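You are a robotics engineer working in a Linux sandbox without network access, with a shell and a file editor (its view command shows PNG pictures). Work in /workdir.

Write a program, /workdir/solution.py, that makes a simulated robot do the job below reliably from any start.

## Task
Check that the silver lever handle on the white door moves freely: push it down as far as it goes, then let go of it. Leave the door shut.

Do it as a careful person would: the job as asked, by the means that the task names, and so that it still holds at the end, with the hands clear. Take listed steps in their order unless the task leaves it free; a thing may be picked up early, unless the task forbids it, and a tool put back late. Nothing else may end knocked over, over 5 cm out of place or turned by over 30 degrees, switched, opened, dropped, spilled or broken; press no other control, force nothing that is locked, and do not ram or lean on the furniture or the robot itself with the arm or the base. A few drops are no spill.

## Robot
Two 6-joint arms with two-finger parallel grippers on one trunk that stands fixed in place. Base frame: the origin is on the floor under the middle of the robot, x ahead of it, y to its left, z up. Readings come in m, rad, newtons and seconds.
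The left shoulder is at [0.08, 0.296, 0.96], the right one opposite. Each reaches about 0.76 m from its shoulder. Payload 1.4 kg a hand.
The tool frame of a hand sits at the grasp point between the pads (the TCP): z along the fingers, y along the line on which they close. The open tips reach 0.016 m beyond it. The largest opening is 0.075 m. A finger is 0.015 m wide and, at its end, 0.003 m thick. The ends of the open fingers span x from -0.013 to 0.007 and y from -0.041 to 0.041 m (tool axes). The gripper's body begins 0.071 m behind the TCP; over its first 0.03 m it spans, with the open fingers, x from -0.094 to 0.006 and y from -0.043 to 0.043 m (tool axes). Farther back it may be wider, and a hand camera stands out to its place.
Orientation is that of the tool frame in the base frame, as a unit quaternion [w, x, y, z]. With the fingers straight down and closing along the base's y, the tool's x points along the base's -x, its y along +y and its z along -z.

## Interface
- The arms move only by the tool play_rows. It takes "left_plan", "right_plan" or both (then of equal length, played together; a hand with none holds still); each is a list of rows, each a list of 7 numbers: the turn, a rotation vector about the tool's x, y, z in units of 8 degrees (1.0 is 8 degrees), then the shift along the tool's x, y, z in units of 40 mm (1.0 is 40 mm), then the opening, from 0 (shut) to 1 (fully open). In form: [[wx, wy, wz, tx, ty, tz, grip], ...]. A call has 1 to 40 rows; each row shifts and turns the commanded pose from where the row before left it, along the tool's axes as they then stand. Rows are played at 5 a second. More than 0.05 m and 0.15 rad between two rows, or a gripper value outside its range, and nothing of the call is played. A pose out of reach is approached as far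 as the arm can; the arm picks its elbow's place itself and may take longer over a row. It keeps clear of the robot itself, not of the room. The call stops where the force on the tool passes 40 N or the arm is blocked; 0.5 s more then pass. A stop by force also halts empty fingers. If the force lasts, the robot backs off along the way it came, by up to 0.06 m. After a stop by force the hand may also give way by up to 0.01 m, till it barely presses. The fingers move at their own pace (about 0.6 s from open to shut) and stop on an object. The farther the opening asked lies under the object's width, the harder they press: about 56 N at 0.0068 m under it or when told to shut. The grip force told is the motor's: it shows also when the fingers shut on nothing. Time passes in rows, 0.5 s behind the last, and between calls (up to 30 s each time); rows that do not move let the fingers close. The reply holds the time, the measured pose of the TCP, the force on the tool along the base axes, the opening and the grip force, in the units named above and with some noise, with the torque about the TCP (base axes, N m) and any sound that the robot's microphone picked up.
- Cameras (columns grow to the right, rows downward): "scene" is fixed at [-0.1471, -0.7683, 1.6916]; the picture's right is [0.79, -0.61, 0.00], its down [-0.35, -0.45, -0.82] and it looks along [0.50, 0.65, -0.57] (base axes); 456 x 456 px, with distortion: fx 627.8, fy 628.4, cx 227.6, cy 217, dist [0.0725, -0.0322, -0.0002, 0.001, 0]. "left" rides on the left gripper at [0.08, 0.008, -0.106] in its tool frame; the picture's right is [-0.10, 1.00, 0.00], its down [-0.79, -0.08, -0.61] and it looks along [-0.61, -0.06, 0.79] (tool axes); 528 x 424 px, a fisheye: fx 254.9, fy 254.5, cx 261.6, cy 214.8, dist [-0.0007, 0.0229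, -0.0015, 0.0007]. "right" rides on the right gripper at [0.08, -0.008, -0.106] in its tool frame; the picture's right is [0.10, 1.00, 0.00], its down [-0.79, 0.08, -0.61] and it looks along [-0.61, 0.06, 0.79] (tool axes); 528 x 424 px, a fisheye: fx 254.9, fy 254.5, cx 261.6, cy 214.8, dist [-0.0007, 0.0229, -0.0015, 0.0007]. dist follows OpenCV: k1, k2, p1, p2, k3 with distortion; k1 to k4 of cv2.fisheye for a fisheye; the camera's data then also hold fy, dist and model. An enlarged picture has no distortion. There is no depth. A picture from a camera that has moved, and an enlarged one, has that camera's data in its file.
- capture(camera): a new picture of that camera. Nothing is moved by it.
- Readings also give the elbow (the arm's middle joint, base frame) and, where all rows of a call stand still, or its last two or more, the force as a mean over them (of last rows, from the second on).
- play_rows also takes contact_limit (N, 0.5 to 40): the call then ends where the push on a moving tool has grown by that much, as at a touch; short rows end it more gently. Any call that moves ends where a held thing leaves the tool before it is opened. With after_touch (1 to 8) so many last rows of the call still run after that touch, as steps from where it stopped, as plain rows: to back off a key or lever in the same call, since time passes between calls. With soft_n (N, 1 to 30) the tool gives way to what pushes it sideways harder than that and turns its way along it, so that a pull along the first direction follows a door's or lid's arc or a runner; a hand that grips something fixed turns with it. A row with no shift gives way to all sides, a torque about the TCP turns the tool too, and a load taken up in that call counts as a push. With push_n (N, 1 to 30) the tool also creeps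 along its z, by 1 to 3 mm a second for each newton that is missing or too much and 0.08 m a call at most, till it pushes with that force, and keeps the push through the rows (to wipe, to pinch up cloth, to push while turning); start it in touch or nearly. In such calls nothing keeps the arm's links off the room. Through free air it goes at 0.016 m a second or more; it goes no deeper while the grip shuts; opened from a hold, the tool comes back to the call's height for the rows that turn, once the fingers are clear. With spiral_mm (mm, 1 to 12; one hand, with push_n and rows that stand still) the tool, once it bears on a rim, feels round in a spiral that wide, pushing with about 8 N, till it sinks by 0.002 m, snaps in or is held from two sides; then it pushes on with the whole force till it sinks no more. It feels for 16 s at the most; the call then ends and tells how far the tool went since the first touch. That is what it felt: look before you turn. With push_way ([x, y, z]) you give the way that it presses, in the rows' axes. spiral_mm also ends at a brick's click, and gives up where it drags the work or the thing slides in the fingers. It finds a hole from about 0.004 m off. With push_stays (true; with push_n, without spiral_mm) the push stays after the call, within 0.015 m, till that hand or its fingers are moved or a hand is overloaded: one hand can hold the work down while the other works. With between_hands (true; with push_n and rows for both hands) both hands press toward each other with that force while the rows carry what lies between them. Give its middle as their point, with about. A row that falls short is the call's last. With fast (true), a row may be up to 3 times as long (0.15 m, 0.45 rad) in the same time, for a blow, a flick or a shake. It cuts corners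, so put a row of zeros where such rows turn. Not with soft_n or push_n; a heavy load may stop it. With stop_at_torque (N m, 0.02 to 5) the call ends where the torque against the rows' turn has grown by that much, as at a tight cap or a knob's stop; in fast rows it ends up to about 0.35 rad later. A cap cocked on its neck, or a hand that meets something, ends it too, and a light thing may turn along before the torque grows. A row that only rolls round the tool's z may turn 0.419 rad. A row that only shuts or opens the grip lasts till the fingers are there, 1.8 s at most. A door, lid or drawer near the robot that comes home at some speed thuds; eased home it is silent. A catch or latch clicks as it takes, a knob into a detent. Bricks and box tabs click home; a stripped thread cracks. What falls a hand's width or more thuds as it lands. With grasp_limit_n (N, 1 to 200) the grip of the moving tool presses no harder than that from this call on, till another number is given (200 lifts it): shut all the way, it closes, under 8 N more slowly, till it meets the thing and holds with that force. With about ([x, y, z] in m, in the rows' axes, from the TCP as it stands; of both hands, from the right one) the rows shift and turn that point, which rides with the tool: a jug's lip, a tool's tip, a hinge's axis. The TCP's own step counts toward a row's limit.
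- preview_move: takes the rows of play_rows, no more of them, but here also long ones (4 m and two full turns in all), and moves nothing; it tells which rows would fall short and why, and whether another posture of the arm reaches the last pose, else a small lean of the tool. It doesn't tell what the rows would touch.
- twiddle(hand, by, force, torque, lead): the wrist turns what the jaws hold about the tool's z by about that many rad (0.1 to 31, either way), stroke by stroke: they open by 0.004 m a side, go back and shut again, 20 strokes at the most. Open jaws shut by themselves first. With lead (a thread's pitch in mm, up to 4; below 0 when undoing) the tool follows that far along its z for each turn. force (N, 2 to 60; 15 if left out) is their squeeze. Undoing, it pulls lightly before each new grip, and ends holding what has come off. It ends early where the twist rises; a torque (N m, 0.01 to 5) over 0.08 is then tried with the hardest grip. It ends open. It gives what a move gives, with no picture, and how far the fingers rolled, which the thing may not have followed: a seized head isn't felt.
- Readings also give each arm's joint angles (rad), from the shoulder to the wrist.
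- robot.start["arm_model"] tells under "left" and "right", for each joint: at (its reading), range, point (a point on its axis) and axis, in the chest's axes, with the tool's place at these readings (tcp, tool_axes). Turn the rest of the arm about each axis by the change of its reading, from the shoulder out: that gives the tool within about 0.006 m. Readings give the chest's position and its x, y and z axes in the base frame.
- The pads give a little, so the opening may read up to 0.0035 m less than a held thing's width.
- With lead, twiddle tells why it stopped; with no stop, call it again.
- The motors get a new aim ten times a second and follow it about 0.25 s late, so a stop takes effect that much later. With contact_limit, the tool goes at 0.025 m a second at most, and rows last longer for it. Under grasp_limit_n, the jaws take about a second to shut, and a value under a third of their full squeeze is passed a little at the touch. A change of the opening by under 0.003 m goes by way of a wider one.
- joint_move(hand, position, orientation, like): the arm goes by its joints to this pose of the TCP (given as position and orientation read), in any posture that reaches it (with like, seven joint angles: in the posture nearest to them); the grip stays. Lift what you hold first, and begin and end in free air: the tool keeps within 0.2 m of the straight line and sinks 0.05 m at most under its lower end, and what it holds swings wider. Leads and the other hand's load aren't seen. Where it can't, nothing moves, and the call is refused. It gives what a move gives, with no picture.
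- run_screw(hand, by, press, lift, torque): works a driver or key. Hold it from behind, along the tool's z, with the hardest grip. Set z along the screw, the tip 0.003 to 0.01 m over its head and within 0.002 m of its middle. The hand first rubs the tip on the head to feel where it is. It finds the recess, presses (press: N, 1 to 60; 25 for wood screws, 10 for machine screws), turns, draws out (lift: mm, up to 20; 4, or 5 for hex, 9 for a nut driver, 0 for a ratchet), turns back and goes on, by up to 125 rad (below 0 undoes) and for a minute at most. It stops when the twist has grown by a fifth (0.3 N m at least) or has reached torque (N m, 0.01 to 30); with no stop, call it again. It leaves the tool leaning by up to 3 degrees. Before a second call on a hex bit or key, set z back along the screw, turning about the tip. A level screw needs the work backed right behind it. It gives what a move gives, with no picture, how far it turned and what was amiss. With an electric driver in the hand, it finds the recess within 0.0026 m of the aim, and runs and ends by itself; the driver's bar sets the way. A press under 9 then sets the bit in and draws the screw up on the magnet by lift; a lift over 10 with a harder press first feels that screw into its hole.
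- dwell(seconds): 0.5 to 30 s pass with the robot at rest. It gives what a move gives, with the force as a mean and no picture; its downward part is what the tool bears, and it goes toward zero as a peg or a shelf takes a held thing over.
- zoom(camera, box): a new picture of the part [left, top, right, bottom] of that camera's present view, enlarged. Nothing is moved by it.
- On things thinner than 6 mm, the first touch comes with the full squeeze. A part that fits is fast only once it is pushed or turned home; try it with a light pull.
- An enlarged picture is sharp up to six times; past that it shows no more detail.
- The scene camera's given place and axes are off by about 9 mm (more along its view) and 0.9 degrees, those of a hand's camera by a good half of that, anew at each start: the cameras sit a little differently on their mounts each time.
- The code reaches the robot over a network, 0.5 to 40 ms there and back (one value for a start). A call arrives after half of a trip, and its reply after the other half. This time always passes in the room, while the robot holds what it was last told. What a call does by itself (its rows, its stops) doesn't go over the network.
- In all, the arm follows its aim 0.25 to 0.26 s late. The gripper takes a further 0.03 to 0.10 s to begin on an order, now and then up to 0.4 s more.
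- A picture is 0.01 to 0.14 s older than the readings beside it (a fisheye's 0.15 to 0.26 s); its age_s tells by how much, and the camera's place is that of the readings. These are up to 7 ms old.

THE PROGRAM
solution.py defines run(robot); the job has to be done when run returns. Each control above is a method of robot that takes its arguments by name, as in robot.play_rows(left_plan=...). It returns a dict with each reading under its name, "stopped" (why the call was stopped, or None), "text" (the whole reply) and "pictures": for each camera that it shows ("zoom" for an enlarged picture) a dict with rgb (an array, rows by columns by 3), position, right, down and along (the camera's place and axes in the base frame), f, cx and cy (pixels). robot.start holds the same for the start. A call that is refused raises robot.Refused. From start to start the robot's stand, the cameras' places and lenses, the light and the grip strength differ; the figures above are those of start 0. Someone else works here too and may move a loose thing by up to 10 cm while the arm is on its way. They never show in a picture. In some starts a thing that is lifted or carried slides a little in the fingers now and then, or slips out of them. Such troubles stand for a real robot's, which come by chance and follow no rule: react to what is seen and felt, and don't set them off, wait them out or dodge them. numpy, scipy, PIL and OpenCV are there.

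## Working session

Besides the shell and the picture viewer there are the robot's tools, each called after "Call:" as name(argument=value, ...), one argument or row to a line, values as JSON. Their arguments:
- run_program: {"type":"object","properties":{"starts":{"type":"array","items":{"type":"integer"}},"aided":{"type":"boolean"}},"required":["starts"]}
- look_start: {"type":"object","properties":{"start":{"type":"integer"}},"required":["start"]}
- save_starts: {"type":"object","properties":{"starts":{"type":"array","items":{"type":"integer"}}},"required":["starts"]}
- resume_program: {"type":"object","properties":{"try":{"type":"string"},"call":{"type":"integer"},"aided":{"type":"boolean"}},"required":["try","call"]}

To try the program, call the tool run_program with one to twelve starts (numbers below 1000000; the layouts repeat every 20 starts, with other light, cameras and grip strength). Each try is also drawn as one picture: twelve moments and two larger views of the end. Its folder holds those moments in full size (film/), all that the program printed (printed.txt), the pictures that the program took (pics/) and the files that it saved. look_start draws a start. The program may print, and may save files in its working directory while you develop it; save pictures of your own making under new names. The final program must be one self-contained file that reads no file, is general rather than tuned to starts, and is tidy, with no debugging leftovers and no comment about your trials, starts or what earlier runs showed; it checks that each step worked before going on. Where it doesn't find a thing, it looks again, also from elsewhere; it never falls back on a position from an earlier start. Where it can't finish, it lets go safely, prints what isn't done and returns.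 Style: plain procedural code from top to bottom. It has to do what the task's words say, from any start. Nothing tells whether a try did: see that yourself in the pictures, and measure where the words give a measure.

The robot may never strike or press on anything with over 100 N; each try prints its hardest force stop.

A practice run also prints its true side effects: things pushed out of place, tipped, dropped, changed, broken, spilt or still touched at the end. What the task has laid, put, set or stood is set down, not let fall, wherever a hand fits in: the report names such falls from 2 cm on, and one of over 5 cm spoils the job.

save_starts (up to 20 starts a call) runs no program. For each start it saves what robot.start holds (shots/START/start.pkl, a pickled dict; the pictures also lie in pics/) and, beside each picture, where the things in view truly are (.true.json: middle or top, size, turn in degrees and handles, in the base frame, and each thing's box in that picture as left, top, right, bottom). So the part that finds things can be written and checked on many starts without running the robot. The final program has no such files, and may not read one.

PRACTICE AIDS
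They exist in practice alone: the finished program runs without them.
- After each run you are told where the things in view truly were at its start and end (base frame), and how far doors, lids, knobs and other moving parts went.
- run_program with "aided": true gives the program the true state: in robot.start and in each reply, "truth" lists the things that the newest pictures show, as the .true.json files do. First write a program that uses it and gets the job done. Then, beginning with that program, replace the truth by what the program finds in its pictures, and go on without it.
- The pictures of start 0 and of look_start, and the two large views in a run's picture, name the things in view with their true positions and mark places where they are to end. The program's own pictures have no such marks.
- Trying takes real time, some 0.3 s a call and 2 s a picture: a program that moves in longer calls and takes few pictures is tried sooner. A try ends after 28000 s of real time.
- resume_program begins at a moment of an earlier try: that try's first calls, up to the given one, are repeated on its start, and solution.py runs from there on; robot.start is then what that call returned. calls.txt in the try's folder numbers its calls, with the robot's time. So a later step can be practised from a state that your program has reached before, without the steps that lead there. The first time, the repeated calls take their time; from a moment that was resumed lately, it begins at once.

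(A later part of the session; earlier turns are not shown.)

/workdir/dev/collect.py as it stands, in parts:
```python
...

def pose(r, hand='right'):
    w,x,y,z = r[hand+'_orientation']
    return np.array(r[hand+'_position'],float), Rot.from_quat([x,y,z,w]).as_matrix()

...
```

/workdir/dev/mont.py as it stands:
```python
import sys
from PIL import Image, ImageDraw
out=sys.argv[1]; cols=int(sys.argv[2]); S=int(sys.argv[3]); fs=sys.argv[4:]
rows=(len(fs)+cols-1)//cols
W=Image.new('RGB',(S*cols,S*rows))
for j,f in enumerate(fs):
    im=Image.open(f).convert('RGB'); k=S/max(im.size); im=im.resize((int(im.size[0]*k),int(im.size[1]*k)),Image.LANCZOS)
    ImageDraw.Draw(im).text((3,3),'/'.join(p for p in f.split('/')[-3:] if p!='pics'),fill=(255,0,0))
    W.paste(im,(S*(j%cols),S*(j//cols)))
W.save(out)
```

Call:
run_program(
  starts=[16,0,2],
  aided=true,
)

```text
start 16: the program ran to its end; ended at 50 s after 40 calls; force stops 0; side effects: none; picture: runs/006_start16/film.png
truly, at the start (base frame, m): door lever middle [0.746, 0.125, 1.021], turned to -0.0 degrees (shut 0.0, open 40.0); door middle [0.542, 0.33, 0.999], turned to 0.0 degrees (shut 0.0, open 100.0)
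truly, at the end (base frame, m): door lever middle [0.746, 0.125, 1.021], turned to -0.0 degrees (shut 0.0, open 40.0); door middle [0.542, 0.329, 0.999], turned to 0.0 degrees (shut 0.0, open 100.0)
truly, parts that move: door lever turns from 0 (shut) to 40 (open) degrees: -0 at the start, -0 to 40 on the way, -0 at the end; door turns from 0 (shut) to 100 (open) degrees: 0 at the start, 0 to 0 on the way, 0 at the end; light switch rocker turns from -7 (shut) to 7 (open) degrees: 7 at the start, 7 to 7 on the way, 7 at the end
=[0.6624 0.1061 1.0663] F=[-8.4, -4.8, -0.8] T=[0.06, -0.07, 0.06] stop=None dp=[-1.8 -2.4  6.3] drot=[ 0.3 -0.4  0.1]
   truth [('door lever', -0.0), ('door', 0.0), ('light switch rocker', 7.0)]
0 a=-12.6 rad=93.1 dep=52.5 lag=7.7 [1.5, 0.0, 1.8] -0.0 0.0 None None
1 a=-8.1 rad=90.0 dep=52.1 lag=9.9 [-0.1, -0.9, 1.9] -0.0 0.0 None None
2 a=-1.3 rad=87.8 dep=51.3 lag=9.2 [-1.5, -0.1, 1.2] -0.0 0.0 None None
3 a=1.3 rad=86.6 dep=50.8 lag=15.1 [-0.1, 0.2, 2.7] -0.0 0.0 None None
4 a=1.4 rad=85.9 dep=50.1 lag=24.8 [-0.6, -0.2, 3.2] 0.0 -0.0 None None
5 a=2.4 rad=85.0 dep=49.9 lag=33.2 [0.3, -0.1, 3.3] 0.9 0.0 None None
6 a=5.7 rad=86.3 dep=49.6 lag=38.5 [-0.6, -0.4, 3.3] 3.9 -0.0 None None
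7 a=12.0 rad=85.0 dep=47.7 lag=38.9 [-0.1, -0.9, 2.8] 10.3 0.0 None None
8 a=15.3 rad=85.6 dep=47.2 lag=43.4 [-0.4, -0.5, 4.0] 13.1 -0.0 None None
9 a=18.5 rad=84.5 dep=47.6 lag=48.1 [0.9, 0.8, 3.9] 16.2 0.0 None None
10 a=26.4 rad=85.0 dep=46.3 lag=45.9 [-4.5, -2.5, 4.3] 23.4 -0.0 None None
11 a=30.3 rad=86.2 dep=46.0 lag=48.2 [-1.9, -0.3, 4.3] 27.0 -0.0 None None
12 a=35.5 rad=86.7 dep=45.7 lag=49.3 [-2.3, -0.6, 5.1] 31.6 -0.0 None None
13 a=42.9 rad=88.4 dep=45.3 lag=46.4 [-5.2, -3.3, 3.4] 38.1 -0.0 None None
14 a=45.5 rad=90.1 dep=44.5 lag=49.8 [-13.6, -6.5, 5.2] 40.0 -0.0 None None
15 a=45.6 rad=90.7 dep=41.4 lag=58.6 [-17.9, -5.9, 7.1] 40.0 -0.0 None None
16 a=45.5 rad=90.9 dep=38.9 lag=68.8 [-11.2, -2.8, 5.3] 40.0 -0.0 None None
17 a=45.7 rad=91.1 dep=37.4 lag=78.6 [-14.4, -2.1, 6.8] 40.0 -0.0 None None
0 a=44.7 rad=91.5 dep=36.0 lag=65.2 [-6.4, -1.5, 2.8] 40.0 -0.0 None None
1 a=44.3 rad=91.7 dep=35.1 lag=51.1 [-1.8, 2.7, 0.8] 40.0 -0.0 None None
2 a=44.1 rad=91.7 dep=34.1 lag=36.5 [-1.1, 1.5, 1.2] 40.0 0.0 None None
3 a=40.6 rad=91.7 dep=33.8 lag=26.9 [1.5, 2.4, -0.3] 36.4 -0.0 None None
4 a=35.3 rad=91.8 dep=33.5 lag=20.7 [1.9, 1.6, 0.7] 31.5 0.0 None None
5 a=30.4 rad=92.5 dep=32.2 lag=14.0 [-6.8, -3.2, 0.4] 26.3 -0.0 None None
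6 a=23.8 rad=93.2 dep=31.0 lag=9.7 [5.1, 3.5, -1.2] 20.5 -0.0 None None
7 a=17.8 rad=94.0 dep=29.8 lag=4.3 [-4.6, -2.6, -0.8] 14.6 -0.0 None None
8 a=8.9 rad=95.3 dep=28.9 lag=3.6 [-4.8, -3.2, -0.5] 6.0 -0.0 None None
9 a=0.1 rad=92.8 dep=30.5 lag=1.2 [-9.0, -4.8, -2.6] -0.0 0.0 None None
10 a=-12.5 rad=96.3 dep=29.3 lag=6.7 [-9.8, -5.8, -0.5] -0.0 0.0 None None
back: t=49.7 pos=[0.5597 0.0038 1.0474] F=[7.6, 4.5, -0.4] T=[-0.1, 0.08, -0.09] stop=None dp=[ 1.1 -0.3 -4.7] drot=[-0.7  0.5 -0.3]
   truth [('door lever', -0.0), ('door', 0.0)]

start 0: the program ran to its end; ended at 46 s after 38 calls; force stops 0; side effects: none; picture: runs/006_start0/film.png
truly, at the start (base frame, m): door lever middle [0.675, 0.125, 1.021], turned to -0.0 degrees (shut 0.0, open 40.0); door middle [0.471, 0.33, 0.999], turned to 0.0 degrees (shut 0.0, open 100.0)
truly, at the end (base frame, m): door lever middle [0.674, 0.124, 1.021], turned to -0.0 degrees (shut 0.0, open 40.0); door middle [0.47, 0.329, 0.999], turned to 0.1 degrees (shut 0.0, open 100.0)
truly, parts that move: door lever turns from 0 (shut) to 40 (open) degrees: -0 at the start, -0 to 40 on the way, -0 at the end; door turns from 0 (shut) to 100 (open) degrees: 0 at the start, 0 to 0.1 on the way, 0.1 at the end; light switch rocker turns from -7 (shut) to 7 (open) degrees: 7 at the start, 7 to 7 on the way, 7 at the end
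2.6] drot=[ 0.4 -0.3  0.3]
   truth [('door lever', -0.0), ('door', 0.0), ('light switch rocker', 7.0)]
over: t=9.4 pos=[0.5924 0.1067 1.0641] F=[-5.1, -3.9, -1.1] T=[0.05, 0.01, 0.05] stop=None dp=[-1.8 -1.8  4.1] drot=[ 0.5 -0.3  0.2]
   truth [('door lever', -0.0), ('door', 0.0), ('light switch rocker', 7.0)]
0 a=-12.7 rad=92.4 dep=50.2 lag=7.6 [-0.6, -1.1, 1.2] -0.0 0.0 None None
1 a=-10.0 rad=90.4 dep=49.6 lag=12.8 [-1.3, -1.2, 2.2] -0.0 0.0 None None
2 a=-10.0 rad=90.5 dep=49.4 lag=22.9 [-0.6, 0.0, 3.0] -0.0 -0.0 None None
3 a=-9.5 rad=90.6 dep=48.6 lag=32.2 [-1.5, 0.0, 4.5] 0.5 -0.0 None None
4 a=-6.6 rad=89.3 dep=48.4 lag=37.4 [-1.1, -0.4, 3.9] 4.2 -0.0 None None
5 a=-2.1 rad=87.6 dep=47.3 lag=40.3 [-1.3, -0.6, 4.1] 9.8 -0.0 None None
6 a=1.0 rad=87.0 dep=47.2 lag=45.6 [-1.5, -0.5, 5.5] 13.6 -0.0 None None
7 a=5.2 rad=86.3 dep=46.6 lag=49.2 [-1.9, -1.6, 5.9] 18.5 -0.0 None None
8 a=11.1 rad=85.8 dep=45.4 lag=50.2 [1.8, -0.5, 3.9] 25.2 -0.0 None None
9 a=14.4 rad=84.8 dep=44.8 lag=54.8 [-1.1, -0.6, 4.9] 27.9 -0.0 None None
10 a=19.2 rad=84.5 dep=44.4 lag=57.1 [-2.1, -0.7, 6.1] 32.6 -0.0 None None
11 a=23.9 rad=85.6 dep=43.5 lag=59.2 [-3.0, -1.5, 6.4] 36.5 -0.0 None None
12 a=28.1 rad=86.9 dep=42.6 lag=61.7 [-4.0, -0.9, 6.1] 40.0 -0.0 None None
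13 a=29.3 rad=89.5 dep=41.9 lag=68.8 [-4.9, -0.9, 7.2] 40.0 -0.0 None None
14 a=29.8 rad=90.4 dep=41.6 lag=77.7 [-10.2, -2.9, 7.3] 40.0 -0.0 None None
15 a=30.5 rad=92.4 dep=40.9 lag=86.9 [-12.8, -4.8, 7.9] 40.0 -0.0 None None
16 a=31.0 rad=94.2 dep=39.7 lag=96.3 [-18.0, -6.1, 9.1] 40.0 -0.0 None None
0 a=30.7 rad=96.5 dep=36.7 lag=82.1 [-11.5, -3.1, 5.4] 40.0 -0.0 None None
1 a=30.6 rad=98.0 dep=33.1 lag=67.6 [-9.0, -1.7, 2.6] 40.0 -0.0 None None
2 a=30.9 rad=98.3 dep=31.0 lag=52.1 [-10.1, -3.7, 3.5] 40.0 -0.0 None None
3 a=30.8 rad=98.2 dep=29.6 lag=37.4 [-6.1, -0.5, 1.0] 40.0 -0.0 None None
4 a=31.0 rad=97.9 dep=28.4 lag=21.9 [-4.6, -1.0, -1.1] 40.0 -0.0 None None
5 a=26.7 rad=99.2 dep=27.7 lag=14.4 [-6.7, -0.9, -0.2] 34.7 -0.0 None None
6 a=15.1 rad=97.6 dep=25.4 lag=16.3 [-3.4, 1.2, -0.3] 23.5 -0.0 None None
7 a=-1.5 rad=91.8 dep=23.9 lag=20.4 [-4.7, 1.1, -1.4] 9.1 -0.0 None None
8 a=-7.0 rad=90.6 dep=24.0 lag=8.6 [-8.3, -4.4, -0.2] 4.9 -0.0 None None
9 a=-12.4 rad=87.0 dep=23.9 lag=0.2 [-2.6, -0.9, -1.4] -0.0 0.0 None None
back: t=45.8 pos=[ 0.5025 -0.0052  1.05  ] F=[4.5, 3.6, -0.4] T=[-0.02, 0.06, -0.06] stop=None dp=[ 1.   1.7 -4.8] drot=[-0.5  0.9 -0.2]
   truth [('door lever', -0.0), ('door', 0.1)]

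start 2: the program ran to its end; ended at 50 s after 41 calls; force stops 0; side effects: none; picture: runs/006_start2/film.png
truly, at the start (base frame, m): door lever middle [0.71, 0.09, 1.021], turned to -0.0 degrees (shut 0.0, open 40.0); door middle [0.506, 0.294, 0.999], turned to 0.0 degrees (shut 0.0, open 100.0)
truly, at the end (base frame, m): door lever middle [0.71, 0.09, 1.021], turned to -0.0 degrees (shut 0.0, open 40.0); door middle [0.506, 0.294, 0.999], turned to -0.0 degrees (shut 0.0, open 100.0)
truly, parts that move: door lever turns from 0 (shut) to 40 (open) degrees: -0 at the start, -0 to 40 on the way, -0 at the end; door turns from 0 (shut) to 100 (open) degrees: 0 at the start, 0 to 0 on the way, -0 at the end; light switch rocker turns from -7 (shut) to 7 (open) degrees: 7 at the start, 7 to 7 on the way, 7 at the end
[0.07, -0.06, 0.05] stop=None dp=[-1. -2.  5.] drot=[ 0.2 -0.4  0.4]
   truth [('door lever', -0.0), ('door', 0.0)]
0 a=-13.6 rad=93.9 dep=50.9 lag=9.5 [1.1, 0.4, 1.7] -0.0 0.0 None None
1 a=-7.7 rad=90.0 dep=49.9 lag=9.3 [0.0, 0.0, 1.7] -0.0 0.0 None None
2 a=-2.2 rad=87.5 dep=49.9 lag=10.4 [0.2, 0.2, 2.7] -0.0 0.0 None None
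3 a=4.6 rad=86.0 dep=50.3 lag=10.1 [2.4, 0.5, 1.3] -0.0 0.0 None None
4 a=9.3 rad=83.9 dep=49.4 lag=12.8 [0.1, -0.7, 2.7] -0.0 0.0 None None
5 a=9.7 rad=84.0 dep=47.9 lag=22.1 [-0.1, -0.4, 3.8] 0.0 -0.0 None None
6 a=11.0 rad=84.1 dep=47.4 lag=30.2 [0.8, -0.2, 3.4] 1.1 -0.0 None None
7 a=15.3 rad=84.5 dep=47.1 lag=33.9 [-0.7, -1.2, 2.7] 5.0 -0.0 None None
8 a=21.4 rad=84.8 dep=47.2 lag=34.6 [-0.5, 0.9, 4.6] 10.2 0.0 None None
9 a=26.8 rad=85.0 dep=46.5 lag=35.7 [-0.2, -0.5, 4.2] 15.0 -0.0 None None
10 a=32.6 rad=86.0 dep=46.2 lag=36.1 [0.2, -0.2, 3.8] 20.1 0.0 None None
11 a=39.5 rad=88.2 dep=45.3 lag=34.5 [-6.2, -4.0, 3.4] 26.5 -0.0 None None
12 a=44.2 rad=90.1 dep=44.7 lag=35.7 [-4.3, -0.9, 4.3] 30.9 -0.0 None None
13 a=48.7 rad=91.2 dep=44.3 lag=37.7 [-8.4, -2.6, 3.9] 34.9 -0.0 None None
14 a=53.9 rad=93.0 dep=43.8 lag=38.7 [-9.6, -1.7, 4.4] 40.0 -0.0 None None
15 a=54.1 rad=93.6 dep=42.1 lag=47.5 [-13.0, -3.1, 4.5] 40.0 -0.0 None None
16 a=54.3 rad=94.5 dep=40.1 lag=57.2 [-19.4, -5.5, 4.8] 40.0 -0.0 None None
17 a=54.6 rad=95.1 dep=40.0 lag=66.9 [-22.0, -5.9, 5.8] 40.0 -0.0 None None
0 a=53.2 rad=93.5 dep=36.3 lag=53.8 [-11.5, -2.1, 1.7] 40.0 -0.0 None None
1 a=53.0 rad=93.0 dep=35.9 lag=39.0 [-5.8, 0.1, -0.1] 40.0 -0.0 None None
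2 a=52.8 rad=92.9 dep=35.7 lag=24.3 [-0.6, 0.6, -1.0] 40.0 -0.0 None None
3 a=45.8 rad=91.6 dep=35.1 lag=19.7 [0.9, 2.6, -1.5] 33.8 -0.0 None None
4 a=37.9 rad=89.5 dep=34.4 lag=15.2 [-4.0, -1.4, -0.9] 26.5 -0.0 None None
5 a=29.4 rad=87.2 dep=34.1 lag=11.1 [3.2, 3.7, -1.6] 19.1 0.0 None None
6 a=21.6 rad=85.4 dep=33.8 lag=6.1 [-1.0, 0.1, -1.4] 12.0 0.0 None None
7 a=14.0 rad=87.6 dep=32.4 lag=2.6 [3.0, 2.3, -1.0] 5.2 0.0 None None
8 a=8.9 rad=91.0 dep=32.5 lag=-4.1 [0.5, 2.0, -1.8] 0.1 -0.0 None None
9 a=6.2 rad=91.2 dep=31.9 lag=-15.0 [-0.4, -0.3, -2.5] -0.0 -0.0 None None
10 a=-3.6 rad=94.6 dep=30.1 lag=-14.1 [-0.1, 0.2, -3.1] -0.0 -0.0 None None
11 a=-13.3 rad=99.9 dep=29.0 lag=-12.2 [9.9, 6.0, -0.4] -0.0 -0.0 None None
back: t=50.4 pos=[ 0.5219 -0.0295  1.0703] F=[4.2, 1.8, 0.8] T=[-0.07, 0.08, -0.05] stop=None dp=[ 2.6  2.1 -3.5] drot=[-0.4  0.5 -0.3]
   truth [('door lever', -0.0), ('door', -0.0)]
```

```bash
cd /workdir; ls runs/006_start0; python3 - <<'EOF'
s=open('dev/collect.py').read()
s=s.replace("def pose(r, hand","import builtins\nLOG=open('log.txt','w')\ndef print(*a): builtins.print(*a,file=LOG,flush=True)\n\ndef pose(r, hand",1)
open('solution.py','w').write(s)
EOF
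```

```text
calls.txt
data.pkl
film
film.png
pics
printed.txt
solution.py
```

Call:
run_program(
  starts=[3,4,5,6,7,8,9,10,11,12,13,14],
  aided=true,
)

```text
start 3: the program ran to its end; ended at 52 s after 42 calls; force stops 0; side effects: none; picture: runs/007_start3/film.png
truly, at the start (base frame, m): door lever middle [0.675, 0.125, 1.021], turned to -0.0 degrees (shut 0.0, open 40.0); door middle [0.471, 0.33, 0.999], turned to 0.0 degrees (shut 0.0, open 100.0)
truly, at the end (base frame, m): door lever middle [0.675, 0.125, 1.021], turned to -0.0 degrees (shut 0.0, open 40.0); door middle [0.471, 0.33, 0.999], turned to -0.0 degrees (shut 0.0, open 100.0)
truly, parts that move: door lever turns from 0 (shut) to 40 (open) degrees: -0 at the start, -0 to 40 on the way, -0 at the end; door turns from 0 (shut) to 100 (open) degrees: 0 at the start, 0 to 0 on the way, -0 at the end; light switch rocker turns from -7 (shut) to 7 (open) degrees: 7 at the start, 7 to 7 on the way, 7 at the end

start 4: the program ran to its end; ended at 51 s after 42 calls; force stops 0; side effects: none; picture: runs/007_start4/film.png
truly, at the start (base frame, m): door lever middle [0.746, 0.125, 1.021], turned to -0.0 degrees (shut 0.0, open 40.0); door middle [0.542, 0.33, 0.999], turned to 0.0 degrees (shut 0.0, open 100.0)
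truly, at the end (base frame, m): door lever middle [0.746, 0.125, 1.021], turned to -0.0 degrees (shut 0.0, open 40.0); door middle [0.542, 0.329, 0.999], turned to 0.0 degrees (shut 0.0, open 100.0)
truly, parts that move: door lever turns from 0 (shut) to 40 (open) degrees: -0 at the start, -0 to 40 on the way, -0 at the end; door turns from 0 (shut) to 100 (open) degrees: 0 at the start, 0 to 0 on the way, 0 at the end; light switch rocker turns from -7 (shut) to 7 (open) degrees: 7 at the start, 7 to 7 on the way, 7 at the end

start 5: the program ran to its end; ended at 45 s after 37 calls; force stops 0; side effects: none; picture: runs/007_start5/film.png
truly, at the start (base frame, m): door lever middle [0.71, 0.09, 1.021], turned to -0.0 degrees (shut 0.0, open 40.0); door middle [0.506, 0.294, 0.999], turned to 0.0 degrees (shut 0.0, open 100.0)
truly, at the end (base frame, m): door lever middle [0.709, 0.089, 1.021], turned to -0.0 degrees (shut 0.0, open 40.0); door middle [0.506, 0.293, 0.999], turned to 0.1 degrees (shut 0.0, open 100.0)
truly, parts that move: door lever turns from 0 (shut) to 40 (open) degrees: -0 at the start, -0 to 40 on the way, -0 at the end; door turns from 0 (shut) to 100 (open) degrees: 0 at the start, 0 to 0.1 on the way, 0.1 at the end; light switch rocker turns from -7 (shut) to 7 (open) degrees: 7 at the start, 7 to 7 on the way, 7 at the end

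start 6: the program ran to its end; ended at 49 s after 41 calls; force stops 0; side effects: none; picture: runs/007_start6/film.png
truly, at the start (base frame, m): door lever middle [0.675, 0.125, 1.021], turned to -0.0 degrees (shut 0.0, open 40.0); door middle [0.471, 0.33, 0.999], turned to 0.0 degrees (shut 0.0, open 100.0)
truly, at the end (base frame, m): door lever middle [0.675, 0.125, 1.021], turned to -0.0 degrees (shut 0.0, open 40.0); door middle [0.471, 0.33, 0.999], turned to -0.0 degrees (shut 0.0, open 100.0)
truly, parts that move: door lever turns from 0 (shut) to 40 (open) degrees: -0 at the start, -0 to 40 on the way, -0 at the end; door turns from 0 (shut) to 100 (open) degrees: 0 at the start, 0 to 0 on the way, -0 at the end; light switch rocker turns from -7 (shut) to 7 (open) degrees: 7 at the start, 7 to 7 on the way, 7 at the end

start 7: the program ran to its end; ended at 49 s after 40 calls; force stops 0; side effects: none; picture: runs/007_start7/film.png
truly, at the start (base frame, m): door lever middle [0.746, 0.125, 1.021], turned to -0.0 degrees (shut 0.0, open 40.0); door middle [0.542, 0.33, 0.999], turned to 0.0 degrees (shut 0.0, open 100.0)
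truly, at the end (base frame, m): door lever middle [0.746, 0.125, 1.021], turned to -0.0 degrees (shut 0.0, open 40.0); door middle [0.542, 0.329, 0.999], turned to 0.0 degrees (shut 0.0, open 100.0)
truly, parts that move: door lever turns from 0 (shut) to 40 (open) degrees: -0 at the start, -0 to 40 on the way, -0 at the end; door turns from 0 (shut) to 100 (open) degrees: 0 at the start, 0 to 0 on the way, 0 at the end; light switch rocker turns from -7 (shut) to 7 (open) degrees: 7 at the start, 7 to 7 on the way, 7 at the end

start 8: the program ran to its end; ended at 51 s after 42 calls; force stops 0; side effects: none; picture: runs/007_start8/film.png
truly, at the start (base frame, m): door lever middle [0.71, 0.09, 1.021], turned to -0.0 degrees (shut 0.0, open 40.0); door middle [0.506, 0.294, 0.999], turned to 0.0 degrees (shut 0.0, open 100.0)
truly, at the end (base frame, m): door lever middle [0.71, 0.09, 1.021], turned to -0.0 degrees (shut 0.0, open 40.0); door middle [0.506, 0.294, 0.999], turned to -0.0 degrees (shut 0.0, open 100.0)
truly, parts that move: door lever turns from 0 (shut) to 40 (open) degrees: -0 at the start, -0 to 40 on the way, -0 at the end; door turns from 0 (shut) to 100 (open) degrees: 0 at the start, 0 to 0 on the way, -0 at the end; light switch rocker turns from -7 (shut) to 7 (open) degrees: 7 at the start, 7 to 7 on the way, 7 at the end

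start 9: the program ran to its end; ended at 46 s after 38 calls; force stops 1, the hardest at 40 N; side effects: none; picture: runs/007_start9/film.png
truly, at the start (base frame, m): door lever middle [0.675, 0.125, 1.021], turned to -0.0 degrees (shut 0.0, open 40.0); door middle [0.471, 0.33, 0.999], turned to 0.0 degrees (shut 0.0, open 100.0)
truly, at the end (base frame, m): door lever middle [0.675, 0.125, 1.021], turned to -0.0 degrees (shut 0.0, open 40.0); door middle [0.471, 0.33, 0.999], turned to 0.0 degrees (shut 0.0, open 100.0)
truly, parts that move: door lever turns from 0 (shut) to 40 (open) degrees: -0 at the start, -0 to 40 on the way, -0 at the end; door turns from 0 (shut) to 100 (open) degrees: 0 at the start, 0 to 0 on the way, 0 at the end; light switch rocker turns from -7 (shut) to 7 (open) degrees: 7 at the start, 7 to 7 on the way, 7 at the end

start 10: the program ran to its end; ended at 41 s after 34 calls; force stops 0; side effects: none; picture: runs/007_start10/film.png
truly, at the start (base frame, m): door lever middle [0.746, 0.125, 1.021], turned to -0.0 degrees (shut 0.0, open 40.0); door middle [0.542, 0.33, 0.999], turned to 0.0 degrees (shut 0.0, open 100.0)
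truly, at the end (base frame, m): door lever middle [0.745, 0.124, 1.021], turned to -0.0 degrees (shut 0.0, open 40.0); door middle [0.541, 0.329, 0.999], turned to 0.1 degrees (shut 0.0, open 100.0)
truly, parts that move: door lever turns from 0 (shut) to 40 (open) degrees: -0 at the start, -0 to 40 on the way, -0 at the end; door turns from 0 (shut) to 100 (open) degrees: 0 at the start, 0 to 0.1 on the way, 0.1 at the end; light switch rocker turns from -7 (shut) to 7 (open) degrees: 7 at the start, 7 to 7 on the way, 7 at the end

start 11: the program ran to its end; ended at 56 s after 47 calls; force stops 1, the hardest at 40 N; side effects: room door lever was not taken as far as it goes; picture: runs/007_start11/film.png
truly, at the start (base frame, m): door lever middle [0.71, 0.09, 1.021], turned to -0.0 degrees (shut 0.0, open 40.0); door middle [0.506, 0.294, 0.999], turned to 0.0 degrees (shut 0.0, open 100.0)
truly, at the end (base frame, m): door lever middle [0.71, 0.09, 1.021], turned to -0.0 degrees (shut 0.0, open 40.0); door middle [0.506, 0.294, 0.999], turned to 0.0 degrees (shut 0.0, open 100.0)
truly, parts that move: door lever turns from 0 (shut) to 40 (open) degrees: -0 at the start, -0 to 28.5 on the way, -0 at the end; door turns from 0 (shut) to 100 (open) degrees: 0 at the start, 0 to 0 on the way, 0 at the end; light switch rocker turns from -7 (shut) to 7 (open) degrees: 7 at the start, 7 to 7 on the way, 7 at the end

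start 12: the program ran to its end; ended at 52 s after 43 calls; force stops 0; side effects: none; picture: runs/007_start12/film.png
truly, at the start (base frame, m): door lever middle [0.746, 0.125, 1.021], turned to -0.0 degrees (shut 0.0, open 40.0); door middle [0.542, 0.33, 0.999], turned to 0.0 degrees (shut 0.0, open 100.0)
truly, at the end (base frame, m): door lever middle [0.746, 0.125, 1.021], turned to -0.0 degrees (shut 0.0, open 40.0); door middle [0.542, 0.33, 0.999], turned to -0.0 degrees (shut 0.0, open 100.0)
truly, parts that move: door lever turns from 0 (shut) to 40 (open) degrees: -0 at the start, -0 to 40 on the way, -0 at the end; door turns from 0 (shut) to 100 (open) degrees: 0 at the start, 0 to 0 on the way, -0 at the end; light switch rocker turns from -7 (shut) to 7 (open) degrees: 7 at the start, 7 to 7 on the way, 7 at the end

start 13: the program ran to its end; ended at 48 s after 40 calls; force stops 0; side effects: none; picture: runs/007_start13/film.png
truly, at the start (base frame, m): door lever middle [0.71, 0.09, 1.021], turned to -0.0 degrees (shut 0.0, open 40.0); door middle [0.506, 0.294, 0.999], turned to 0.0 degrees (shut 0.0, open 100.0)
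truly, at the end (base frame, m): door lever middle [0.71, 0.09, 1.021], turned to -0.0 degrees (shut 0.0, open 40.0); door middle [0.506, 0.294, 0.999], turned to 0.0 degrees (shut 0.0, open 100.0)
truly, parts that move: door lever turns from 0 (shut) to 40 (open) degrees: -0 at the start, -0 to 40 on the way, -0 at the end; door turns from 0 (shut) to 100 (open) degrees: 0 at the start, 0 to 0 on the way, 0 at the end; light switch rocker turns from -7 (shut) to 7 (open) degrees: 7 at the start, 7 to 7 on the way, 7 at the end

start 14: the program ran to its end; ended at 48 s after 40 calls; force stops 0; side effects: none; picture: runs/007_start14/film.png
truly, at the start (base frame, m): door lever middle [0.746, 0.125, 1.021], turned to -0.0 degrees (shut 0.0, open 40.0); door middle [0.542, 0.33, 0.999], turned to 0.0 degrees (shut 0.0, open 100.0)
truly, at the end (base frame, m): door lever middle [0.745, 0.125, 1.021], turned to -0.0 degrees (shut 0.0, open 40.0); door middle [0.541, 0.329, 0.999], turned to 0.1 degrees (shut 0.0, open 100.0)
truly, parts that move: door lever turns from 0 (shut) to 40 (open) degrees: -0 at the start, -0 to 40 on the way, -0 at the end; door turns from 0 (shut) to 100 (open) degrees: 0 at the start, 0 to 0.1 on the way, 0.1 at the end; light switch rocker turns from -7 (shut) to 7 (open) degrees: 7 at the start, 7 to 7 on the way, 7 at the end
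```

```bash
cd /workdir; grep -v truth runs/007_start9/log.txt | grep -v -e '^left' -e chest| cut -c1-330; grep -v truth runs/007_start11/log.txt | grep -v -e '^left' -e chest | cut -c1-330
```

```text
view: t=4.6 pos=[ 0.4899 -0.0317  1.0631] F=[-0.9, -0.8, 2.1] T=[0.02, 0.09, -0.05] stop=None dp=[-1.1 -1.6  3.1] drot=[ 0.3 -0.1 -0.2]
near: t=7.1 pos=[0.5583 0.053  1.0648] F=[-4.4, -3.6, -1.1] T=[0.05, -0.05, 0.05] stop=None dp=[-3.4 -1.7  4.8] drot=[ 0.5 -0.3  0.3]
over: t=9.4 pos=[0.5904 0.1066 1.0654] F=[-5.0, -3.7, -1.1] T=[0.08, 0.02, 0.05] stop=None dp=[-3.8 -1.9  5.4] drot=[ 0.6 -0.2  0.4]
0 a=-13.2 rad=94.8 dep=51.5 lag=9.3 [0.3, -0.2, 0.8] -0.0 0.0 None None
1 a=-8.5 rad=91.6 dep=50.6 lag=11.1 [-1.3, -1.3, 1.5] -0.0 0.0 None None
2 a=-1.4 rad=88.8 dep=50.8 lag=9.5 [3.4, 2.3, 2.2] -0.0 0.0 None None
3 a=3.7 rad=87.1 dep=50.3 lag=11.6 [0.4, -0.2, 1.1] -0.0 0.0 None None
4 a=3.9 rad=86.4 dep=49.5 lag=21.1 [0.6, 0.2, 2.2] -0.0 0.0 None None
5 a=4.3 rad=85.3 dep=48.6 lag=30.4 [-1.1, -0.7, 3.2] 0.2 -0.0 None None
6 a=6.9 rad=85.2 dep=48.0 lag=36.6 [0.8, 0.2, 3.5] 2.7 -0.0 None None
7 a=12.0 rad=85.4 dep=47.8 lag=39.0 [-0.4, -1.0, 3.9] 7.8 -0.0 None None
8 a=17.2 rad=85.4 dep=47.5 lag=40.9 [0.0, -0.8, 4.7] 12.5 -0.0 None None
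9 a=22.1 rad=85.4 dep=47.0 lag=43.0 [-2.6, -1.4, 4.7] 17.2 -0.0 None None
10 a=27.8 rad=85.8 dep=45.9 lag=43.8 [-2.1, -1.2, 5.0] 22.5 -0.0 None None
11 a=32.8 rad=86.6 dep=45.3 lag=45.2 [-2.7, -0.3, 5.1] 27.1 -0.0 None None
12 a=37.8 rad=87.6 dep=44.7 lag=46.4 [-4.9, -1.7, 4.9] 31.8 -0.0 None None
13 a=42.1 rad=88.6 dep=44.1 lag=48.6 [-5.9, -1.9, 4.1] 35.6 -0.0 None None
14 a=46.3 rad=89.2 dep=43.7 lag=50.9 [-8.1, -3.0, 5.4] 39.3 -0.0 None None
15 a=47.4 rad=89.2 dep=43.7 lag=57.7 [-12.8, -4.2, 6.1] 40.0 -0.0 None None
16 a=47.6 rad=89.4 dep=43.2 lag=67.0 [-13.9, -4.6, 6.5] 40.0 -0.0 None None
17 a=47.8 rad=90.0 dep=41.9 lag=76.7 [-18.0, -6.1, 6.4] 40.0 -0.0 None None
0 a=47.0 rad=91.1 dep=40.8 lag=63.2 [-11.4, -2.8, 3.9] 40.0 -0.0 None None
1 a=34.5 rad=93.3 dep=40.9 lag=68.1 [-5.2, -2.4, 1.0] 29.4 -0.0 stopped in row 3 (right hand): the force on the tool passed its limit at 40 N (the readings are from after the stop); the commanded pose is now the measured one None
2 a=28.5 rad=93.2 dep=39.8 lag=64.5 [1.2, 2.8, -2.1] 24.1 -0.0 None None
3 a=23.0 rad=93.6 dep=39.7 lag=58.2 [-2.5, -0.8, -0.3] 18.4 -0.0 None None
4 a=14.8 rad=94.1 dep=39.6 lag=55.1 [1.7, 2.1, -2.0] 10.8 -0.0 None None
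5 a=8.5 rad=94.4 dep=39.1 lag=47.8 [-1.1, 0.3, -2.2] 4.6 -0.0 None None
6 a=3.5 rad=94.5 dep=38.3 lag=38.1 [-2.8, -2.0, -2.3] -0.0 -0.0 None None
7 a=-3.2 rad=93.2 dep=37.9 lag=30.6 [-1.0, 0.6, -3.1] -0.0 0.0 None None
8 a=-11.5 rad=98.7 dep=38.4 lag=28.4 [-3.4, -1.3, -1.9] -0.0 0.0 None None
back: t=46.1 pos=[ 0.4966 -0.0128  1.042 ] F=[5.8, 3.2, -1.8] T=[-0.08, 0.02, -0.01] stop=None dp=[-16.    1.6  12.2] drot=[ 4.2 -7.8  6.6]
view: t=4.5 pos=[ 0.5243 -0.0677  1.0592] F=[-2.4, -1.4, 0.2] T=[-0.04, 0.02, -0.03] stop=None dp=[-1.7 -2.6 -0.8] drot=[-0.2  0.2 -0.5]
near: t=7.1 pos=[0.5947 0.0169 1.0646] F=[-4.4, -2.0, -0.5] T=[-0.01, -0.05, 0.0] stop=None dp=[-2.  -2.8  4.6] drot=[ 0.2 -0.8  0.2]
over: t=9.2 pos=[0.6092 0.0407 1.0397] F=[0.9, -1.4, 4.0] T=[-0.11, 0.23, -0.02] stop=stopped in row 9 (right hand): the force on the tool passed its limit at 40 N (the readings are from after the stop); the commanded pose is now the measured one dp=[-20.  -32.8 -20.3] drot=[-5.1 10.7  1.5]
0 a=-1.0 rad=77.2 dep=86.7 lag=-13.5 [-1.0, -3.4, 3.9] 16.7 -0.0 None None
1 a=1.2 rad=76.1 dep=87.3 lag=-6.7 [-2.3, -2.5, 4.4] 19.4 -0.0 None None
2 a=3.9 rad=75.9 dep=87.8 lag=-0.4 [-0.3, -4.5, 4.4] 22.5 -0.0 None None
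3 a=5.9 rad=75.3 dep=88.0 lag=6.2 [-1.0, -4.6, 4.0] 25.0 -0.0 None None
4 a=8.6 rad=75.2 dep=88.7 lag=11.9 [-0.6, -4.1, 4.7] 28.5 -0.0 None None
5 a=29.7 rad=97.9 dep=90.7 lag=-10.7 [-1.5, -0.5, 2.3] -0.0 0.0 None None
6 a=35.9 rad=89.9 dep=92.1 lag=-14.4 [4.5, 1.5, 0.8] -0.0 0.0 None None
7 a=42.1 rad=89.0 dep=93.7 lag=-14.7 [-0.3, 1.3, 2.5] -0.0 0.0 None None
8 a=47.6 rad=87.6 dep=93.7 lag=-13.3 [4.4, 3.1, 1.1] -0.0 0.0 None None
9 a=54.4 rad=87.0 dep=94.5 lag=-13.7 [0.7, 0.9, 2.2] -0.0 0.0 None None
10 a=60.3 rad=85.8 dep=94.4 lag=-12.0 [-2.7, -0.9, 0.1] -0.0 0.0 None None
11 a=67.9 rad=85.8 dep=96.3 lag=-12.8 [-0.7, 1.0, 1.8] -0.0 0.0 None None
12 a=74.3 rad=84.9 dep=97.3 lag=-11.2 [-1.6, -0.1, 2.3] -0.0 0.0 None None
13 a=81.6 rad=88.2 dep=98.6 lag=-10.7 [-2.0, -0.2, 1.7] -0.0 0.0 None None
14 a=87.8 rad=89.7 dep=100.1 lag=-8.0 [-4.3, -2.2, 1.8] -0.0 0.0 None None
15 a=94.6 rad=84.5 dep=99.7 lag=-6.9 [-3.7, -1.0, 2.0] -0.0 0.0 None None
16 a=101.1 rad=84.9 dep=99.9 lag=-4.2 [-4.6, -1.0, 1.9] -0.0 0.0 None None
17 a=108.1 rad=86.0 dep=100.1 lag=-2.2 [-5.9, -1.3, 0.8] -0.0 0.0 None None
18 a=114.3 rad=85.7 dep=99.1 lag=1.0 [-3.7, -1.4, 1.4] -0.0 0.0 None None
19 a=122.1 rad=81.3 dep=98.5 lag=1.5 [-5.1, -0.9, 0.7] -0.0 0.0 None None
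0 a=119.6 rad=84.3 dep=97.5 lag=-6.9 [-2.4, -0.6, 1.8] -0.0 0.0 None None
1 a=111.2 rad=90.2 dep=98.1 lag=-8.8 [2.5, 0.2, 0.7] -0.0 0.0 None None
2 a=101.2 rad=104.9 dep=97.4 lag=-5.8 [4.1, 1.4, -2.3] -0.0 0.0 None None
3 a=92.2 rad=96.4 dep=95.2 lag=-12.5 [4.1, 0.7, -5.5] -0.0 0.0 None None
4 a=82.6 rad=92.1 dep=93.4 lag=-17.0 [8.1, 2.7, -5.3] -0.0 0.0 None None
5 a=73.4 rad=91.2 dep=92.0 lag=-20.6 [3.9, 1.5, -2.8] -0.0 0.0 None None
6 a=64.1 rad=94.2 dep=90.5 lag=-21.9 [1.7, 0.5, -2.5] -0.0 0.0 None None
7 a=56.5 rad=94.4 dep=89.7 lag=-26.0 [-1.6, -1.2, -2.8] -0.0 0.0 None None
8 a=46.9 rad=92.6 dep=86.2 lag=-27.0 [3.1, 2.3, -4.2] -0.0 0.0 None None
9 a=38.5 rad=91.7 dep=83.0 lag=-28.8 [2.4, 0.2, -2.9] -0.0 0.0 None None
10 a=28.7 rad=91.2 dep=80.3 lag=-27.9 [-4.0, -4.1, -3.0] -0.0 0.0 None None
11 a=18.6 rad=91.7 dep=76.1 lag=-24.9 [-1.2, 0.5, -3.6] -0.0 0.0 None None
12 a=6.7 rad=93.9 dep=72.6 lag=-17.2 [3.4, 3.3, -2.7] -0.0 0.0 None None
13 a=2.5 rad=93.7 dep=75.1 lag=-20.2 [-8.4, -3.3, -3.8] -0.0 -0.0 None None
14 a=2.5 rad=93.4 dep=74.2 lag=-33.4 [-10.7, -4.4, -3.9] -0.0 -0.0 None None
15 a=2.4 rad=92.5 dep=73.4 lag=-48.5 [-14.1, -6.8, -5.3] -0.0 -0.0 None None
back: t=56.1 pos=[ 0.5089 -0.0569  1.0995] F=[4.3, 3.0, 1.4] T=[-0.04, 0.09, -0.02] stop=None dp=[  8.6 -42.7  17.7] drot=[-0.9 13.2 -0.7]
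```

```bash
cd /workdir; ls runs/007_start11/pics runs/007_start11/film | tr '\n' ' '; P=runs/007_start11; python3 dev/mont.py m.png 4 400 $(ls $P/pics/*_zoom.png) $P/film/0[1-5]*; head -12 $P/calls.txt
```

```text
runs/007_start11/film: 00_0s.png 01_7s.png 02_13s.png 03_19s.png 04_24s.png 05_29s.png 06_34s.png 07_40s.png 08_45s.png 09_51s.png 10_56s.png 11_56s.png  runs/007_start11/pics: 000_left.json 000_left.png 000_right.json 000_right.png 000_scene.json 000_scene.png 001_zoom.json 001_zoom.png 003_zoom.json 003_zoom.png 006_zoom.json 006_zoom.png 008_zoom.json 008_zoom.png 034_zoom.json 034_zoom.png 035_zoom.json 035_zoom.png 057_zoom.json 057_zoom.png 1 0.0 s zoom
2 4.5 s play_rows
3 4.5 s zoom
4 7.1 s play_rows
5 7.1 s zoom
6 9.2 s play_rows
7 9.2 s zoom
8 10.5 s play_rows
9 11.8 s play_rows
10 13.1 s play_rows
11 14.4 s play_rows
12 15.7 s play_rows
```

View /workdir/m.png

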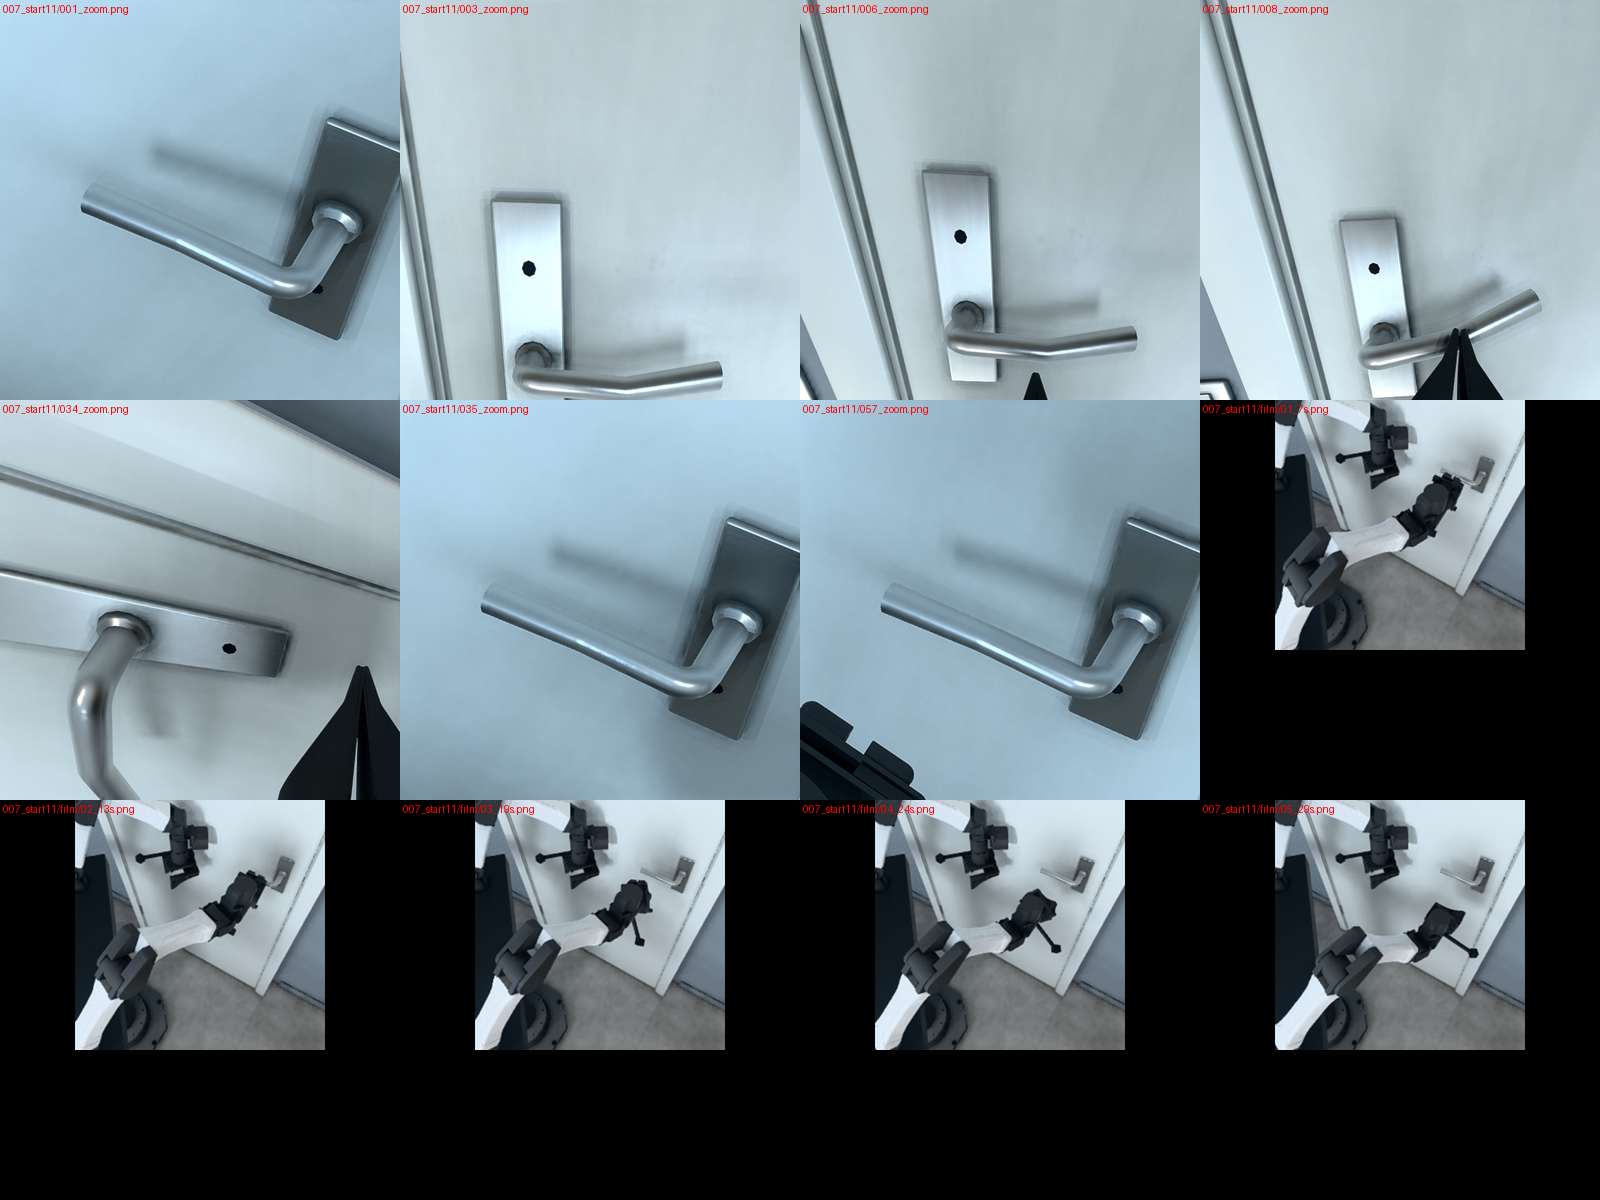

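```bash
cd /workdir; cat > dev/data.py <<'EOF'
import glob,pickle,re,numpy as np
def load(pat=('runs/006_*','runs/007_*','runs/008_*','runs/009_*','runs/010_*')):
    out={}
    for p in pat:
        for d in sorted(glob.glob('/workdir/'+p)):
            try: out[int(d.split('start')[-1])]=pickle.load(open(d+'/data.pkl','rb'))
            except FileNotFoundError: pass
    return dict(sorted(out.items()))
def mont(ims,cols,S,out='/workdir/m.png'):
    from PIL import Image, ImageDraw
    rows=(len(ims)+cols-1)//cols
    W=Image.new('RGB',(S*cols,S*rows))
    for j,(t,a) in enumerate(ims):
        im=Image.fromarray(np.asarray(a)).convert('RGB'); k=S/max(im.size); im=im.resize((int(im.size[0]*k),int(im.size[1]*k)),Image.LANCZOS)
        ImageDraw.Draw(im).text((3,3),str(t),fill=(255,0,0))
        W.paste(im,(S*(j%cols),S*(j//cols)))
    W.save(out)
EOF
cd dev; python3 -c "
from data import *
D=load()
mont([(f'{k} {t}',D[k][t]['pic']['rgb']) for k in (9,0,16,5) for t in ('scene','far','near','over','down')],5,340)
"
```

```text
(no output)
```

View /workdir/m.png

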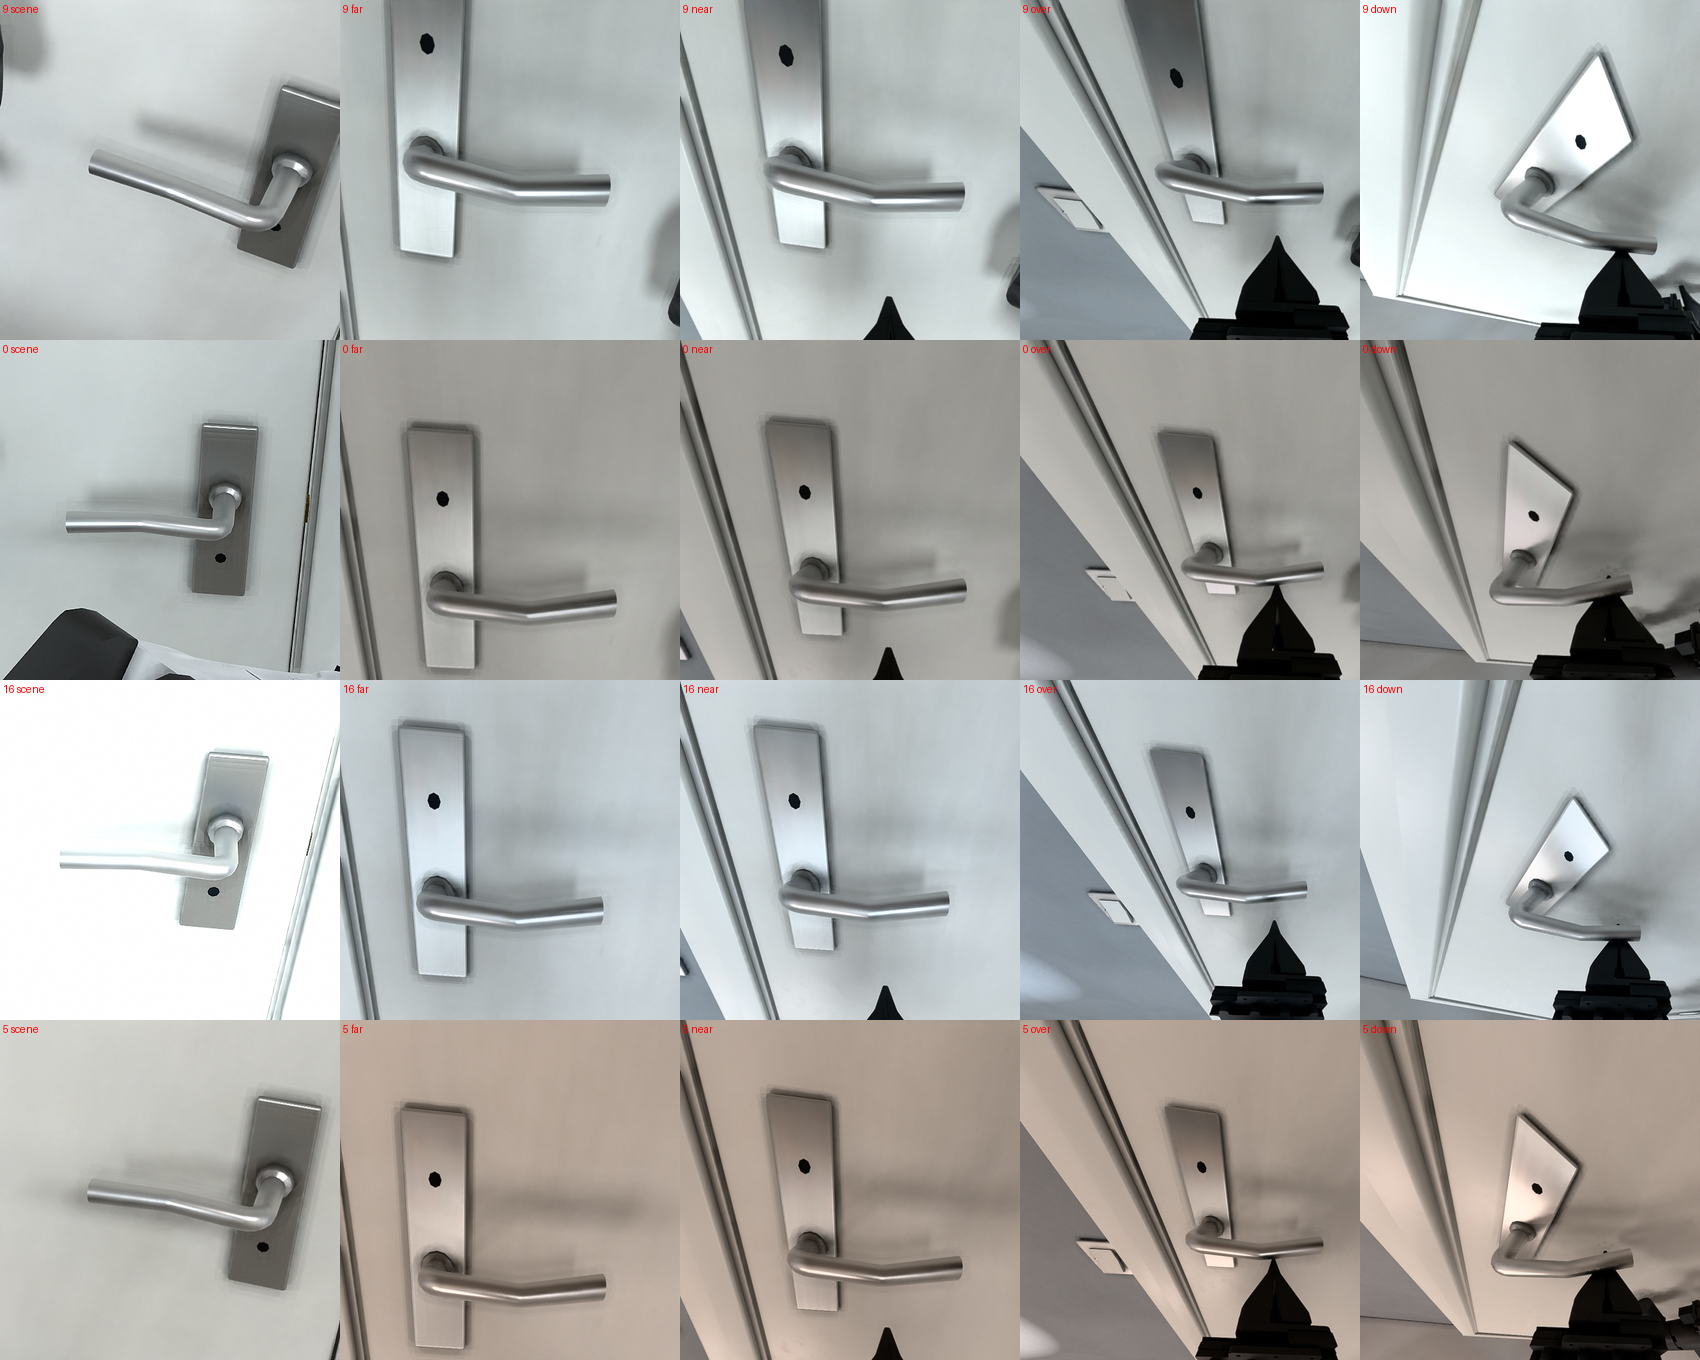

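```bash
cd /workdir/dev; python3 -c "
from data import *
import cv2
D=load()
ims=[]
for k,t in ((0,'scene'),(5,'near')):
    a=cv2.resize(D[k][t]['pic']['rgb'],None,fx=2,fy=2,interpolation=cv2.INTER_CUBIC)[:912,:1056]
    ims.append(a)
cv2.imwrite('/workdir/m.png',np.hstack(ims)[:,:,::-1])
"
```

```text
(no output)
```

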